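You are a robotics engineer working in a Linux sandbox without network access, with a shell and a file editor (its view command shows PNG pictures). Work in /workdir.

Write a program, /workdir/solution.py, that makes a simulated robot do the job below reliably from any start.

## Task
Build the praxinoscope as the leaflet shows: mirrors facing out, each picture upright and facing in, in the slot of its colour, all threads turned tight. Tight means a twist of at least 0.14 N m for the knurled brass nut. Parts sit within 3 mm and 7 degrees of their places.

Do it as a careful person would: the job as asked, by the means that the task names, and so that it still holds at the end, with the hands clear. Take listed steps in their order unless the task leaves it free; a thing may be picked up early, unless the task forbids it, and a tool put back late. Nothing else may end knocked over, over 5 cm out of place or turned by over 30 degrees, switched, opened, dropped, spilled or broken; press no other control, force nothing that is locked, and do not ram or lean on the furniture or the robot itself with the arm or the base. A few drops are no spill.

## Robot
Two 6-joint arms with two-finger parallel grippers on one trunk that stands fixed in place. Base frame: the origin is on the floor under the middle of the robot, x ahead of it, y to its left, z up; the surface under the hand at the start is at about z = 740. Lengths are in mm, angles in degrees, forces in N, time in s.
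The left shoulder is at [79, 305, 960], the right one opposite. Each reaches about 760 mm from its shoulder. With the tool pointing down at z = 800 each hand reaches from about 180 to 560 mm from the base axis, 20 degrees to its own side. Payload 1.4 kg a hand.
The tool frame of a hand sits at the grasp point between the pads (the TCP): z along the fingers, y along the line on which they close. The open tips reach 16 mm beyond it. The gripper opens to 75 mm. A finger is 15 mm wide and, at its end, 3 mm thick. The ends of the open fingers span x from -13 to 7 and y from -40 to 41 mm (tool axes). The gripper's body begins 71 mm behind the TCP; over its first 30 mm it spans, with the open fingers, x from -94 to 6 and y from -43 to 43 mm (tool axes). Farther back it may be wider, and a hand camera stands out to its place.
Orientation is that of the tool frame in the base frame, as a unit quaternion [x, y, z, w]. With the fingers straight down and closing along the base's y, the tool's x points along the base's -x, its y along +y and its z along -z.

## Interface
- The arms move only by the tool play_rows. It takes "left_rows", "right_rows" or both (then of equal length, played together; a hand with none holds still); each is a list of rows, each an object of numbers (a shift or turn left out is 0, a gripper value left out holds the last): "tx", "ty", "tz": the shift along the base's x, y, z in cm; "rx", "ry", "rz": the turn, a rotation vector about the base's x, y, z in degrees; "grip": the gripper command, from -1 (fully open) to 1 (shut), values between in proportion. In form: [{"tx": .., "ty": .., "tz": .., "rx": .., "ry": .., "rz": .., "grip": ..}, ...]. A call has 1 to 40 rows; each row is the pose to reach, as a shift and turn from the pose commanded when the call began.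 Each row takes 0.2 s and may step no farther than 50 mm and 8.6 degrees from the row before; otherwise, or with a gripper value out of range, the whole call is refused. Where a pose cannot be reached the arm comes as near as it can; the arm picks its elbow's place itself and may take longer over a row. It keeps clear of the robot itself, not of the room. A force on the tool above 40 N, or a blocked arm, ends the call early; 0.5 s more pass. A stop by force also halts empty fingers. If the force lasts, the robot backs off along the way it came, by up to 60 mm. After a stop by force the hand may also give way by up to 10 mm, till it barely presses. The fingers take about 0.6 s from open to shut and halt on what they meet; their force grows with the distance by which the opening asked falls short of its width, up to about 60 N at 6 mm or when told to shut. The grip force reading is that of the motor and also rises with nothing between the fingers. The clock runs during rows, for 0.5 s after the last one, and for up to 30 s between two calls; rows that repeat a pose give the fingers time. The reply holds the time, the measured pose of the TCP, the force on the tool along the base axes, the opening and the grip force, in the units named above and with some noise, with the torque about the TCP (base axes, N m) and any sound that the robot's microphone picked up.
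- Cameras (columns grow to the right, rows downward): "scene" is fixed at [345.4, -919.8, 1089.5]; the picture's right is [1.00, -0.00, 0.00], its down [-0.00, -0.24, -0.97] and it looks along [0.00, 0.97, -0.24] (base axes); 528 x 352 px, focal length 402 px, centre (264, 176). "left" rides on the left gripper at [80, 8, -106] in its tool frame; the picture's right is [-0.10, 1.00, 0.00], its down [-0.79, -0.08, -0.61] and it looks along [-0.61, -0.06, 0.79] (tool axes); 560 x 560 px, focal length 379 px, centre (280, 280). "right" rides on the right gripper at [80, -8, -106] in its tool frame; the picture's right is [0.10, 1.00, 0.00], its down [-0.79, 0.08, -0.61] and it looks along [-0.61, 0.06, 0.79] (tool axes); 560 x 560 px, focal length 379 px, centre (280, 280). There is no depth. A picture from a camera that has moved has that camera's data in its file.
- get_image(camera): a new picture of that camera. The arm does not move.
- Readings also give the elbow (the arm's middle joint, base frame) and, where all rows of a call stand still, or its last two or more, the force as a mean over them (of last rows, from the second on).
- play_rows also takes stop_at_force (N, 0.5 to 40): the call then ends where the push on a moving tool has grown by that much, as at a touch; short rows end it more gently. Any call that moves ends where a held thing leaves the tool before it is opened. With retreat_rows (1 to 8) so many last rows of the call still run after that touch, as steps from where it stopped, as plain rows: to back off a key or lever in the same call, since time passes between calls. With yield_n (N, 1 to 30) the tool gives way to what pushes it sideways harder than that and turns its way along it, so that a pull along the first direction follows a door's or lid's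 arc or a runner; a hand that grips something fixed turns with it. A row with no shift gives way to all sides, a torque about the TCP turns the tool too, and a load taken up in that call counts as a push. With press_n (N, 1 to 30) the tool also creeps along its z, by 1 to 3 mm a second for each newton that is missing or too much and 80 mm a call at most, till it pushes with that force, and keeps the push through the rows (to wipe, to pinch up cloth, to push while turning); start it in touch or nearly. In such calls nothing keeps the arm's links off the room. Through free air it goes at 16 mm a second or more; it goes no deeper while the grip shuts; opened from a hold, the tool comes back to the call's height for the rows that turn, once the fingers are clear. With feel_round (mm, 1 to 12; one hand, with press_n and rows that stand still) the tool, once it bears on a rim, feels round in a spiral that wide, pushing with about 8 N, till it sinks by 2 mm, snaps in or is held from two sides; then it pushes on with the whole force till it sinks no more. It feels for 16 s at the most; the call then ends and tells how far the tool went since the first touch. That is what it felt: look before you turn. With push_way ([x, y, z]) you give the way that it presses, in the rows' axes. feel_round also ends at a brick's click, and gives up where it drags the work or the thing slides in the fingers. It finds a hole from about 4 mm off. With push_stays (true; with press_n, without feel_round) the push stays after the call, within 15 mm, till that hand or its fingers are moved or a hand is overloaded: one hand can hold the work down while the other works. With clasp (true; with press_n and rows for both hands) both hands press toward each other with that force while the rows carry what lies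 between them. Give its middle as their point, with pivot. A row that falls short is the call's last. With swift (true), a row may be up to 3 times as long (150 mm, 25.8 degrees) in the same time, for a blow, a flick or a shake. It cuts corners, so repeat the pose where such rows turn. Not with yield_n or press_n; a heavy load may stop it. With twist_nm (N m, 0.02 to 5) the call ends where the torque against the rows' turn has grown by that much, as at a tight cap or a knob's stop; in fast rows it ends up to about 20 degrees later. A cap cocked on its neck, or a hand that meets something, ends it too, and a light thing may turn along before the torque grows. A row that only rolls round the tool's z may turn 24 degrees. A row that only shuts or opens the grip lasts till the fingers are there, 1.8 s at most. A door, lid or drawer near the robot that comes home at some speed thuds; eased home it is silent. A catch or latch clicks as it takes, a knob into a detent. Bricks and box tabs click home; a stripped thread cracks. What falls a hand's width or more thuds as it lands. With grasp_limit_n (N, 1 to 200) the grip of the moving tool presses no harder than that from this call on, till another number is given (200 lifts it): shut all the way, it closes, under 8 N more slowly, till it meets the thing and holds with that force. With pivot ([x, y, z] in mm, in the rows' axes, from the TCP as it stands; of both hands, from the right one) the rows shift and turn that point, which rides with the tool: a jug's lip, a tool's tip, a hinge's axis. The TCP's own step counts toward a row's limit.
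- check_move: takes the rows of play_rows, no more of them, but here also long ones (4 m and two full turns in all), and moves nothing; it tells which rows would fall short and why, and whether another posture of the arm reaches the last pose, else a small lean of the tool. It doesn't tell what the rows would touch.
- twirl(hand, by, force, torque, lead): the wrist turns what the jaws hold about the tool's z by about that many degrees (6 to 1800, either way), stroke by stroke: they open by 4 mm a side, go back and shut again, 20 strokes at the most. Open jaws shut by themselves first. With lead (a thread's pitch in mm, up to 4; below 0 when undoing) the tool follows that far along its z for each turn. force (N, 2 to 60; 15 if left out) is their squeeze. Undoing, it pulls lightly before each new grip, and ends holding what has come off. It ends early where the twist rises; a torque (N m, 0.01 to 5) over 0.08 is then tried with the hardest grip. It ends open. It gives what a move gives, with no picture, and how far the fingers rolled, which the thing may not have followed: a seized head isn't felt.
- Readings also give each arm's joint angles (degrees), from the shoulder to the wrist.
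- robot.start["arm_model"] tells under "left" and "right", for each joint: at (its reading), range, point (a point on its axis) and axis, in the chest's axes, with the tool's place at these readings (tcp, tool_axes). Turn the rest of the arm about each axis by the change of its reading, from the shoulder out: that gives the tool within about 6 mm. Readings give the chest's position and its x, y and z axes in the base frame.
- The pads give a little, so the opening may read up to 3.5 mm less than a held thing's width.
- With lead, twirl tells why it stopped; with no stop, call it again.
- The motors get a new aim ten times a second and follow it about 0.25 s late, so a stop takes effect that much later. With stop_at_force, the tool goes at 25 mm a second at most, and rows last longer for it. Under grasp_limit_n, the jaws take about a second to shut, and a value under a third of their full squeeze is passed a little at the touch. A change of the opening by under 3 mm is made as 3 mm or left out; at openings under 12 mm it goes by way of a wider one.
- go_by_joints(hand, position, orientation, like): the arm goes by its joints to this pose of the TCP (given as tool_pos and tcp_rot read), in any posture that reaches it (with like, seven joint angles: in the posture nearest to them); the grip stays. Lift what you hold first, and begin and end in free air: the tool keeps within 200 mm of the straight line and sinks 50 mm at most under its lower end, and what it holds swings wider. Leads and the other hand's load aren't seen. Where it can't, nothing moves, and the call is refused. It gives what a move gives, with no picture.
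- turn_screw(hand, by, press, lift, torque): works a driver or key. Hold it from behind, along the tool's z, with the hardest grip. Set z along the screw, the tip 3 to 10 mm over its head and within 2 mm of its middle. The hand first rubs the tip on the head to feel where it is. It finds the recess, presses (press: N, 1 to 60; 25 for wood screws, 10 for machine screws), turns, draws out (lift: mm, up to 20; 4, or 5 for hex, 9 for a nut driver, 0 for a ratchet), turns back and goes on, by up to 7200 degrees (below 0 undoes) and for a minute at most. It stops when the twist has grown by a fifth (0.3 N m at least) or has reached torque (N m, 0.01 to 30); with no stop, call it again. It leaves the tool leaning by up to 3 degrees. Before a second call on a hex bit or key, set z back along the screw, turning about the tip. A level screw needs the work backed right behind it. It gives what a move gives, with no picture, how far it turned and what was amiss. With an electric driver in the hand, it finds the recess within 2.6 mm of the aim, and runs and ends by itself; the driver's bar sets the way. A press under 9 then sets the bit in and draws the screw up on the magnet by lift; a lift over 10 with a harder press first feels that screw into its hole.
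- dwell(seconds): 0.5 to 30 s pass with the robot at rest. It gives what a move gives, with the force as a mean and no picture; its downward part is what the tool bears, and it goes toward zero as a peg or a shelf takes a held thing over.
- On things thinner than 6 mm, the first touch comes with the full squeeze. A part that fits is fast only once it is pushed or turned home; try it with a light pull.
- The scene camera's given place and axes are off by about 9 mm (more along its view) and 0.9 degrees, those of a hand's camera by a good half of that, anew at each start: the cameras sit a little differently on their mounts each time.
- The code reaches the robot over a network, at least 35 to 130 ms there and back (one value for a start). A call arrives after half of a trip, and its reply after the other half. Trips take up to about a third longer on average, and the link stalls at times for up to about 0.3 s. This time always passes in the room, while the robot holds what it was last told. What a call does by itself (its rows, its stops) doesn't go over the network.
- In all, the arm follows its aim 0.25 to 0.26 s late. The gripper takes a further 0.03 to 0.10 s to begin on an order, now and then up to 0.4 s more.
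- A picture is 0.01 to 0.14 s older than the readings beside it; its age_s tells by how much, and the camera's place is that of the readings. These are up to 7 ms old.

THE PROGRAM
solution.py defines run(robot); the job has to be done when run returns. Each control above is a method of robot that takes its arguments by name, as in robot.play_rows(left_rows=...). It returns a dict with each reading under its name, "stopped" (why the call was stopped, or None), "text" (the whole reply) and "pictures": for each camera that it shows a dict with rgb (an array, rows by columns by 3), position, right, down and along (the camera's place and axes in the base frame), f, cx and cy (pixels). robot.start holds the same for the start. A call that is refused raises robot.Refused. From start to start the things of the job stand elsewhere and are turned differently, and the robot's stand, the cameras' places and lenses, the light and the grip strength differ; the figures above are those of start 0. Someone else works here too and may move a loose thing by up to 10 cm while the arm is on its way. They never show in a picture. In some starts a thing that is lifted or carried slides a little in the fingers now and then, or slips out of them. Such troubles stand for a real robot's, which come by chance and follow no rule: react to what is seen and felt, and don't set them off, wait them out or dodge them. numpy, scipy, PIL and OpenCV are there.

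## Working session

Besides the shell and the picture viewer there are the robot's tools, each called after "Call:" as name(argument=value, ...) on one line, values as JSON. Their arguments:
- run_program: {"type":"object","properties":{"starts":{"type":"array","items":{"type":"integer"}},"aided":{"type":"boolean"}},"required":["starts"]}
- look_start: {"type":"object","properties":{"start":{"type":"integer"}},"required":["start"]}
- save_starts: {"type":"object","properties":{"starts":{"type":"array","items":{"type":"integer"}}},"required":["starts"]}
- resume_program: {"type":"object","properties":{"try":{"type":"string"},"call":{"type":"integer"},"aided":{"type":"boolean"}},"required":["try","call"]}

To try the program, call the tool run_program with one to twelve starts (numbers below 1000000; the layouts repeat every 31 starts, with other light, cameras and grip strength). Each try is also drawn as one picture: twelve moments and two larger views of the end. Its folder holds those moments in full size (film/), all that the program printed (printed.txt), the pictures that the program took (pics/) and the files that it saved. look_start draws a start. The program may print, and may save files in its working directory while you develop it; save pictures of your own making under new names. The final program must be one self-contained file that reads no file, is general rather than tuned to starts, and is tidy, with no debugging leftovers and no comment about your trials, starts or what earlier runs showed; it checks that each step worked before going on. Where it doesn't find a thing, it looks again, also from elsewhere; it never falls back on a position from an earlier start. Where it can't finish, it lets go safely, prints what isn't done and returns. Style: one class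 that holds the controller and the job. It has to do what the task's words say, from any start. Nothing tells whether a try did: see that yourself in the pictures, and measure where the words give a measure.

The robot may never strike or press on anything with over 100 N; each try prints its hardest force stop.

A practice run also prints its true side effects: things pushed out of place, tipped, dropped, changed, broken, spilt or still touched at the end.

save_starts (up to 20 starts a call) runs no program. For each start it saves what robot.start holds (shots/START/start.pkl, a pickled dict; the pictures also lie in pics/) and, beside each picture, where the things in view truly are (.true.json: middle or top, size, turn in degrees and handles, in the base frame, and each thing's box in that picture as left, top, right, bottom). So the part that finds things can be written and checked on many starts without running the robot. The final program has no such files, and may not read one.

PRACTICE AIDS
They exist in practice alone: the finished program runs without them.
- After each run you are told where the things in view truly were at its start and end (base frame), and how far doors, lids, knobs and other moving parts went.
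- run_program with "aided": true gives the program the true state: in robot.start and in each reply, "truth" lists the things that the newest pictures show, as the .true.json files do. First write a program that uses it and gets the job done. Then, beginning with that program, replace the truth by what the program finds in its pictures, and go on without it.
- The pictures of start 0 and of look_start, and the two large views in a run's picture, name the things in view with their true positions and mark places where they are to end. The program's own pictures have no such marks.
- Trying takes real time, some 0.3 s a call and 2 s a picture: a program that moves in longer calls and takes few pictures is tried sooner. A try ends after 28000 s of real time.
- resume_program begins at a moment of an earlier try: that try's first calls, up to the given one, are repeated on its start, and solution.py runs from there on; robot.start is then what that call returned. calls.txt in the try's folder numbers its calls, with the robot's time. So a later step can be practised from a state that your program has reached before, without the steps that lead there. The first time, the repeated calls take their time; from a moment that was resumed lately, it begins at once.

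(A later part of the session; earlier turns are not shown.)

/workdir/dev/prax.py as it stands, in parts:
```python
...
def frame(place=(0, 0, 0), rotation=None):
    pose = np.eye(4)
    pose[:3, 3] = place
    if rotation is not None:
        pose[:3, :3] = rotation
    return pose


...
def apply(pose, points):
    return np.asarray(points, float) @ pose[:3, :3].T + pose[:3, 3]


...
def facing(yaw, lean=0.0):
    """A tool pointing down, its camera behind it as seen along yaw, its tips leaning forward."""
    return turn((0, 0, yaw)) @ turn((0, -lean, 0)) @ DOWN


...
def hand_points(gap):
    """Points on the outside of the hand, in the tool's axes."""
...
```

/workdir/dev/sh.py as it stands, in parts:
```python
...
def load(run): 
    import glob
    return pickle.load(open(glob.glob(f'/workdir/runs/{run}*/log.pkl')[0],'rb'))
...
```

```bash
cd /workdir; head -22 runs/027*/log.txt | cut -c1-260; wc -l runs/027*/log.txt
```

```text
[1 1.3 1] [[-145.5  -85.5   24.   -85.5    4.5 -115.5]
 [ 170.5  115.5  172.5   85.5  175.5  115.5]] [[  60.2 -299.9  919.1]
 [  78.1 -291.   960. ]
 [ 110.3 -274.9 1221.5]
 [ 336.1 -162.4 1221.1]
 [ 371.9 -144.6 1147.5]
 [ 336.7 -161.8 1111.9]] [[ 0.    0.    1.  ]
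 [-0.45  0.9   0.  ]
 [-0.45  0.9   0.  ]
 [-0.45  0.9   0.  ]
 [-0.9  -0.45 -0.01]
 [ 0.    0.01 -1.  ]]
[2 1.3 1] [ 308.61 -406.57  860.  ] -88 15 [-23.14   4.07 127.54  41.93 103.57  64.21] every row is in reach
[3 1.3 1] [ 184.25 -370.29  755.  ] 0 15 [-29.67  -1.97 168.74   0.11  82.67 -28.69] right hand would fall short: row 1 (row 1: the arm would meet the robot's body; short by 161.0 mm and 7.0 degrees; no clear posture reaches the last p
[4 1.3 1] [ 272.31 -266.53  810.  ] 105 25 [   1.06    4.83  141.37   40.25   65.8  -105.43] every row is in reach
[5 1.3 1] [ 282.83 -159.82  900.  ] 10 15 [ 32.22  -3.16 125.36  43.87  95.63  21.58] every row is in reach
[6 1.3 1] [ 200.26 -131.4   900.  ] 12 0 [ 44.18  -0.59 123.74  56.85  90.    31.87] every row is in reach
[7 1.3 2] [ 265.73 -291.25  860.  ] -30 0 [ -3.14   0.9  132.23  46.87  90.    26.87] every row is in reach
[8 1.3 2] [192.6  -86.94 810.  ] 6 15 [ 58.22   6.45 138.86  25.37 101.81  51.26] every row is in reach
[9 1.3 2] [ 247.55 -101.47  860.  ] -43 -15 [ 29.27  12.93 123.01  48.74  75.73  71.65] every row is in reach
[10 1.3 2] [ 224.8 -151.2  900. ] 131 -25 [ 68.19   5.08 126.72  60.42 111.98 -59.94] every row is in reach
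[11 1.3 2] [ 234.77 -377.8   810.  ] 61 15 [-24.2   -4.16 149.48  33.5   75.05 -85.42] every row is in reach
143 runs/027_start1/log.txt
```

```bash
cd /workdir/dev; python3 - <<'EOF'
import pickle,glob,numpy as np
np.set_printoptions(precision=0,suppress=True)
o=pickle.load(open(glob.glob('/workdir/runs/027*/near.pkl')[0],'rb'))
for p,yaw,lean,j,t in sorted(o,key=lambda r:-r[3][2])[:45]: print(p,round(yaw),lean,j,'ok' if 'every row' in t else t[40:110])
print([ (j,t[40:110]) for p,yaw,lean,j,t in sorted(o,key=lambda r:-r[3][2])[45:] if 'every row' not in t])
EOF
```

```text
[ 221. -270.  755.] -19 25 [ 17.  -3. 172. -10. 104.  33.] 1: the arm would meet the robot's body; short by 51.0 mm and 6.0 degre
[ 224. -252.  770.] 8 25 [ 18. -10. 171.  -6.  94.   9.] 1: the arm would meet the robot's body; short by 44.0 mm and 5.0 degre
[ 186. -342.  770.] -86 25 [ -6. -10. 169.  17. 115.  80.] 1: the arm would meet the robot's body; short by 83.0 mm and 24.0 degr
[ 184. -370.  755.] 0 15 [-30.  -2. 169.   0.  83. -29.] 1: the arm would meet the robot's body; short by 161.0 mm and 7.0 degr
[ 219. -323.  770.] -63 25 [  1.  -6. 167.   8. 112.  62.] 1: the arm would meet the robot's body; short by 39.0 mm and 9.0 degre
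[ 236. -402.  755.] -26 25 [-31.   5. 166. -15.  88.  -5.] 1: the arm would meet the robot's body; short by 57.0 mm and 6.0 degre
[ 202. -382.  810.] 3 25 [-37. -24. 165.  19.  74. -38.] 1: the arm would meet the robot's body; short by 140.0 mm and 12.0 deg
[ 230. -322.  755.] -12 15 [ -7.   4. 163.  -2.  91.   5.] 1: the arm would meet the robot's body; short by 30.0 mm and 2.0 degre
[ 226. -327.  755.] -56 15 [ -9.   4. 162.   3. 101.  46.] 1: the arm would meet the robot's body; short by 30.0 mm and 6.0 degre
[ 227. -347.  770.] 47 25 [-25.  -1. 162.  11.  66. -70.] 1: the arm would meet the robot's body; short by 36.0 mm and 7.0 degre
[ 245. -301.  810.] -27 25 [  5. -18. 162.  14. 103.  30.] ok
[ 198. -249.  810.] -4 15 [ 20. -20. 162.  25.  96.  24.] 1: the arm would meet the robot's body; short by 40.0 mm and 3.0 degre
[ 202. -385.  755.] 41 15 [-31.   4. 161.  10.  76. -72.] 1: the arm would meet the robot's body; short by 49.0 mm and 6.0 degre
[ 193. -291.  860.] -2 25 [  6. -49. 161.  43.  93.   6.] 1: the arm would meet the robot's body; short by 73.0 mm and 9.0 degre
[ 228. -345.  770.] -76 15 [-15.   0. 159.  13. 103.  60.] 1: the arm would meet the robot's body; short by 8.0 mm and 2.0 degree
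[ 259. -384.  810.] -9 25 [-25. -10. 157.   9.  83. -15.] ok
[ 228. -358.  755.] 65 25 [-29.   9. 157.  16.  65. -94.] 1: the arm would meet the robot's body; short by 21.0 mm and 5.0 degre
[ 284. -342.  770.] 24 25 [-15.   5. 156.  -2.  75. -36.] 1: the arm would meet the robot's body; short by 29.0 mm and 4.0 degre
[ 258. -262.  755.] 4 15 [ 11.   9. 156.  -0.  92.   7.] 1: the arm would meet the robot's body; short by 26.0 mm and 2.0 degre
[ 293. -246.  770.] -1 25 [ 15.   6. 156.  -7.  97.  15.] 1: the arm would meet the robot's body; short by 25.0 mm and 3.0 degre
[ 286. -293.  755.] -45 25 [  8.  11. 155.  -2. 110.  50.] ok
[ 219. -358.  810.] 49 15 [-20. -11. 155.  30.  76. -68.] 1: the arm would meet the robot's body; short by 6.0 mm and 1.0 degree
[ 237. -248.  770.] 112 0 [ 30.   6. 155.  19.  90. -82.] 1: the arm would meet the robot's body; short by 23.0 mm and 12.0 degr
[ 207. -230.  755.] 79 0 [ 36.  12. 154.  14.  90. -43.] 1: the arm would meet the robot's body; short by 48.0 mm and 15.0 degr
[ 194. -323.  860.] 58 25 [-23. -31. 154.  53.  65. -80.] 1: the arm would meet the robot's body; short by 13.0 mm and 4.0 degre
[ 290. -194.  755.] 9 25 [ 27.  13. 154. -11.  98.  17.] 1: the arm would meet the robot's body; short by 35.0 mm and 4.0 degre
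[ 233. -415.  810.] -86 25 [-26.  -7. 153.  20. 111.  57.] ok
[ 191. -413.  755.] -103 0 [-52.  13. 153.  14.  90.  50.] 1: the arm would meet the robot's body; short by 101.0 mm and 30.0 deg
[ 259. -329.  770.] -74 15 [ -8.   6. 153.  15. 104.  65.] ok
[ 226. -196.  810.] 20 15 [ 32.  -7. 152.  20.  93.  11.] ok
[ 281. -293.  755.] -6 15 [  2.  12. 152.   1.  92.   8.] 1: the arm would meet the robot's body; short by 20.0 mm and 1.0 degre
[ 206. -185.  860.] 81 25 [ 31. -24. 151.  36.  71. -48.] ok
[187. -96. 755.] 109 25 [ 52.  13. 151.   1.  69. -54.] 1: the arm would meet the robot's body; short by 76.0 mm and 32.0 degr
[ 250. -290.  810.] 72 15 [  3.  -6. 151.  29.  76. -68.] ok
[ 182. -135.  810.] 83 15 [ 54.  -4. 150.  21.  83. -28.] 1: the arm would meet the robot's body; short by 46.0 mm and 19.0 degr
[ 234. -288.  860.] -56 25 [ 13. -23. 150.  43. 113.  68.] ok
[ 288. -226.  770.] 73 25 [ 12.  10. 150.   8.  68. -59.] ok
[ 235. -378.  810.] 61 15 [-24.  -4. 149.  34.  75. -85.] ok
[ 187. -313.  860.] -98 -25 [-48.  -6. 149.  54.  71.  47.] 1: the arm would meet the robot's body; short by 33.0 mm and 14.0 degr
[ 234. -253.  810.] -62 0 [  2.  -2. 149.  33.  90.  65.] ok
[ 267. -206.  755.] 77 15 [ 24.  14. 149.   8.  78. -51.] ok
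[ 186. -127.  755.] -40 15 [ 54.  14. 148.  19. 105.  95.] 1: the arm would meet the robot's body; short by 57.0 mm and 9.0 degre
[ 181. -111.  860.] 75 25 [ 55. -17. 148.  26.  81. -19.] 1: the arm would meet the robot's body; short by 24.0 mm and 11.0 degr
[ 232. -248.  900.] 29 25 [ 14. -35. 148.  43.  84. -14.] 1: the arm would meet the robot's body; short by 23.0 mm and 6.0 degre
[ 304. -210.  770.] 63 25 [ 15.  12. 147.   3.  72. -46.] ok
[(array([-35., -16., 146.,  36.,  95.,  17.]), "1: the arm would meet the robot's body; short by 26.0 mm and 5.0 degre"), (array([  5., -15., 146.,  49.,  90.,  11.]), "1: the arm would meet the robot's body; short by 33.0 mm and 1.0 degre"), (array([  41.,   13.,  145.,   29.,   66., -106.]), "1: the arm would meet the robot's body; short by 46.0 mm and 30.0 degr"), (array([ 49.,   3., 142.,  24.,  79., -44.]), "1: the arm would meet the robot's body; short by 13.0 mm and 6.0 degre"), (array([ 65.,   5., 142.,  17., 110.,  50.]), "1: the arm would meet the robot's body; short by 14.0 mm and 2.0 degre"), (array([-27., -21., 140.,  61.,  90.,  18.]), "1: the arm would meet the robot's body; short by 6.0 mm and 1.0 degree"), (array([  1., -18., 138.,  60.,  90.,  -8.]), "1: the arm would meet the robot's body; short by 17.0 mm and 1.0 degre"), (array([ 58.,  10., 122.,  48.,  90.,  11.]), "1: the arm would meet the robot's body; short by 22.0 mm and 6.0 degre")]
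```

```bash
cd /workdir/dev; python3 - <<'EOF'
import pickle,glob,numpy as np
from prax import *
np.set_printoptions(precision=0,suppress=True)
o=pickle.load(open(glob.glob('/workdir/runs/027*/near.pkl')[0],'rb'))
R=[]
for p,yaw,lean,j,t in o:
    P=frame(p,facing(yaw,lean)); H=apply(P,hand_points(75)); W=apply(P,[(-44,0,-150),(-44,0,-190)])
    A=np.vstack([H,W])
    r=np.hypot(A[:,0]-60,A[:,1]+300)
    R.append((A[:,0].min(),r.min(),A[r.argmin(),2],np.hypot(A[:,0],A[:,1]).min(),j[1],j[2],j[3],'every row' in t, float(t.split('short by ')[1].split(' ')[0]) if 'short by' in t else 0))
R=np.array(R)
for r in R[np.argsort(R[:,1])][:75]: print(r)
print(R[np.argsort(R[:,1])][75:][R[np.argsort(R[:,1])][75:,7]==0])
EOF
```

```text
[ 43.   6. 901. 257. -49. 161.  43.   0.  73.]
[ 72.  20. 844. 250. -10. 171.  -6.   0.  44.]
[ 84.  24. 994. 282. -21. 140.  61.   0.   6.]
[ 86.  26. 954. 252. -15. 146.  49.   0.  33.]
[ 85.  26. 974. 270. -35. 148.  43.   0.  23.]
[ 62.  27. 909. 216. -20. 162.  25.   0.  40.]
[ 91.  33. 994. 301. -18. 138.  60.   0.  17.]
[ 50.  36. 819. 340.  -2. 169.   0.   0. 161.]
[ 92.  37. 854. 281.   4. 163.  -2.   0.  30.]
[ 68.  47. 834. 210.  -3. 172. -10.   0.  51.]
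[ 96.  52. 884. 239. -18. 162.  14.   1.   0.]
[ 90.  52. 974. 318. -33. 147.  45.   1.   0.]
[ 86.  53. 829. 328.   5. 166. -15.   0.  57.]
[109.  54. 959. 326. -16. 146.  36.   0.  26.]
[ 51.  56. 889. 359. -24. 165.  19.   0. 140.]
[ 88.  58. 909. 228.  -7. 152.  20.   1.   0.]
[  80.   61. 1005.  304.  -32.  145.   56.    1.    0.]
[120.  62. 817. 242. -10. 169.  17.   0.  83.]
[106.  63. 884. 348. -10. 157.   9.   1.   0.]
[ 100.   63. 1018.  328.   -7.  135.   66.    1.    0.]
[114.  65. 912. 301.  -6. 149.  54.   0.  33.]
[ 55.  65. 959. 181. -15. 145.  37.   1.   0.]
[ 86.  65. 907. 304. -31. 154.  53.   0.  13.]
[121.  66. 994. 273. -10. 132.  58.   1.   0.]
[121.  66. 854. 266.   9. 156.  -0.   0.  26.]
[110.  73. 934. 148. -17. 148.  26.   0.  24.]
[120.  78. 928. 257.   8. 145.  40.   1.   0.]
[115.  80. 909. 147.  -4. 150.  21.   0.  46.]
[131.  81. 928. 267.  11. 140.  41.   1.   0.]
[121.  83. 885. 239.  -6. 167.   8.   0.  39.]
[144.  85. 854. 288.  12. 152.   1.   0.  20.]
[115.  86. 999. 143. -16. 136.  47.   1.   0.]
[114.  86. 934. 238. -15. 147.  23.   1.   0.]
[144.  87. 844. 254.   6. 156.  -7.   0.  25.]
[145.  89. 954. 289.   0. 133.  47.   1.   0.]
[124.  89. 822. 264.   4. 162.   3.   0.  30.]
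[138.  93. 901. 201. -24. 151.  36.   1.   0.]
[149.  96. 974. 287. -16. 137.  34.   1.   0.]
[122.  97. 955. 230. -24. 142.  62.   1.   0.]
[142.  98. 849. 212.  12. 154.  14.   0.  48.]
[ 79.  98. 807. 369.   4. 161.  10.   0.  49.]
[122. 100. 904. 388.  10. 137.  34.   1.   0.]
[123. 100. 975. 221. -23. 150.  43.   1.   0.]
[137. 101. 829. 228.  13. 154. -11.   0.  35.]
[128. 101. 954. 206.   1. 132.  47.   1.   0.]
[100. 101. 885. 351.  -1. 162.  11.   0.  36.]
[105. 102. 862. 349. -11. 155.  30.   0.   6.]
[134. 102. 844. 375.   5. 156.  -2.   0.  29.]
[124. 103. 959. 203.  -5. 137.  34.   1.   0.]
[159. 104. 954. 285.   1. 132.  47.   1.   0.]
[ 116.  104. 1018.  203.    8.  120.   67.    1.    0.]
[128. 105. 955. 335. -17. 137.  59.   1.   0.]
[160. 107. 894. 276.   0. 159.  13.   0.   8.]
[171. 111. 909. 349.   5. 141.  19.   1.   0.]
[134. 113. 802. 349.   9. 157.  16.   0.  21.]
[117. 116. 810. 353.  13. 153.  14.   0. 101.]
[156. 117. 865. 236.  -2. 149.  33.   1.   0.]
[117. 117. 884. 207.   1. 147.   7.   1.   0.]
[152. 117. 999. 272.  -6. 128.  43.   1.   0.]
[169. 121. 955. 226. -17. 137.  59.   1.   0.]
[151. 122. 825. 236.   6. 155.  19.   0.  23.]
[128. 122. 915. 194. -11. 143.  48.   1.   0.]
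[ 91. 122. 994. 151.  -1. 124.  57.   1.   0.]
[177. 123. 862. 300.  -6. 151.  29.   1.   0.]
[176. 124. 975. 273. -16. 146.  40.   1.   0.]
[184. 125. 994. 318.   1. 122.  57.   1.   0.]
[179. 125. 955. 301. -12. 134.  58.   1.   0.]
[  86.  126. 1024.  155.  -18.  137.   53.    1.    0.]
[141. 126. 862. 363.  -4. 149.  34.   1.   0.]
[145. 128. 999. 208.  -3. 125.  44.   1.   0.]
[167. 128. 925. 328.  -7. 153.  20.   1.   0.]
[183. 129. 947. 335. -15. 135.  61.   1.   0.]
[162. 130. 999. 272. -13. 134.  50.   1.   0.]
[189. 131. 952. 296.   3. 129.  64.   1.   0.]
[157. 131. 829. 261.  11. 155.  -2.   1.   0.]
[[ 86. 135. 954. 140.  10. 122.  48.   0.  22.]
 [152. 138. 909. 163.   3. 142.  24.   0.  13.]
 [117. 151. 829. 132.  13. 151.   1.   0.  76.]
 [ 62. 153. 807.  90.  14. 148.  19.   0.  57.]
 [124. 158. 817. 189.  13. 145.  29.   0.  46.]
 [ 39. 165. 884.  79.   5. 142.  17.   0.  14.]]
```

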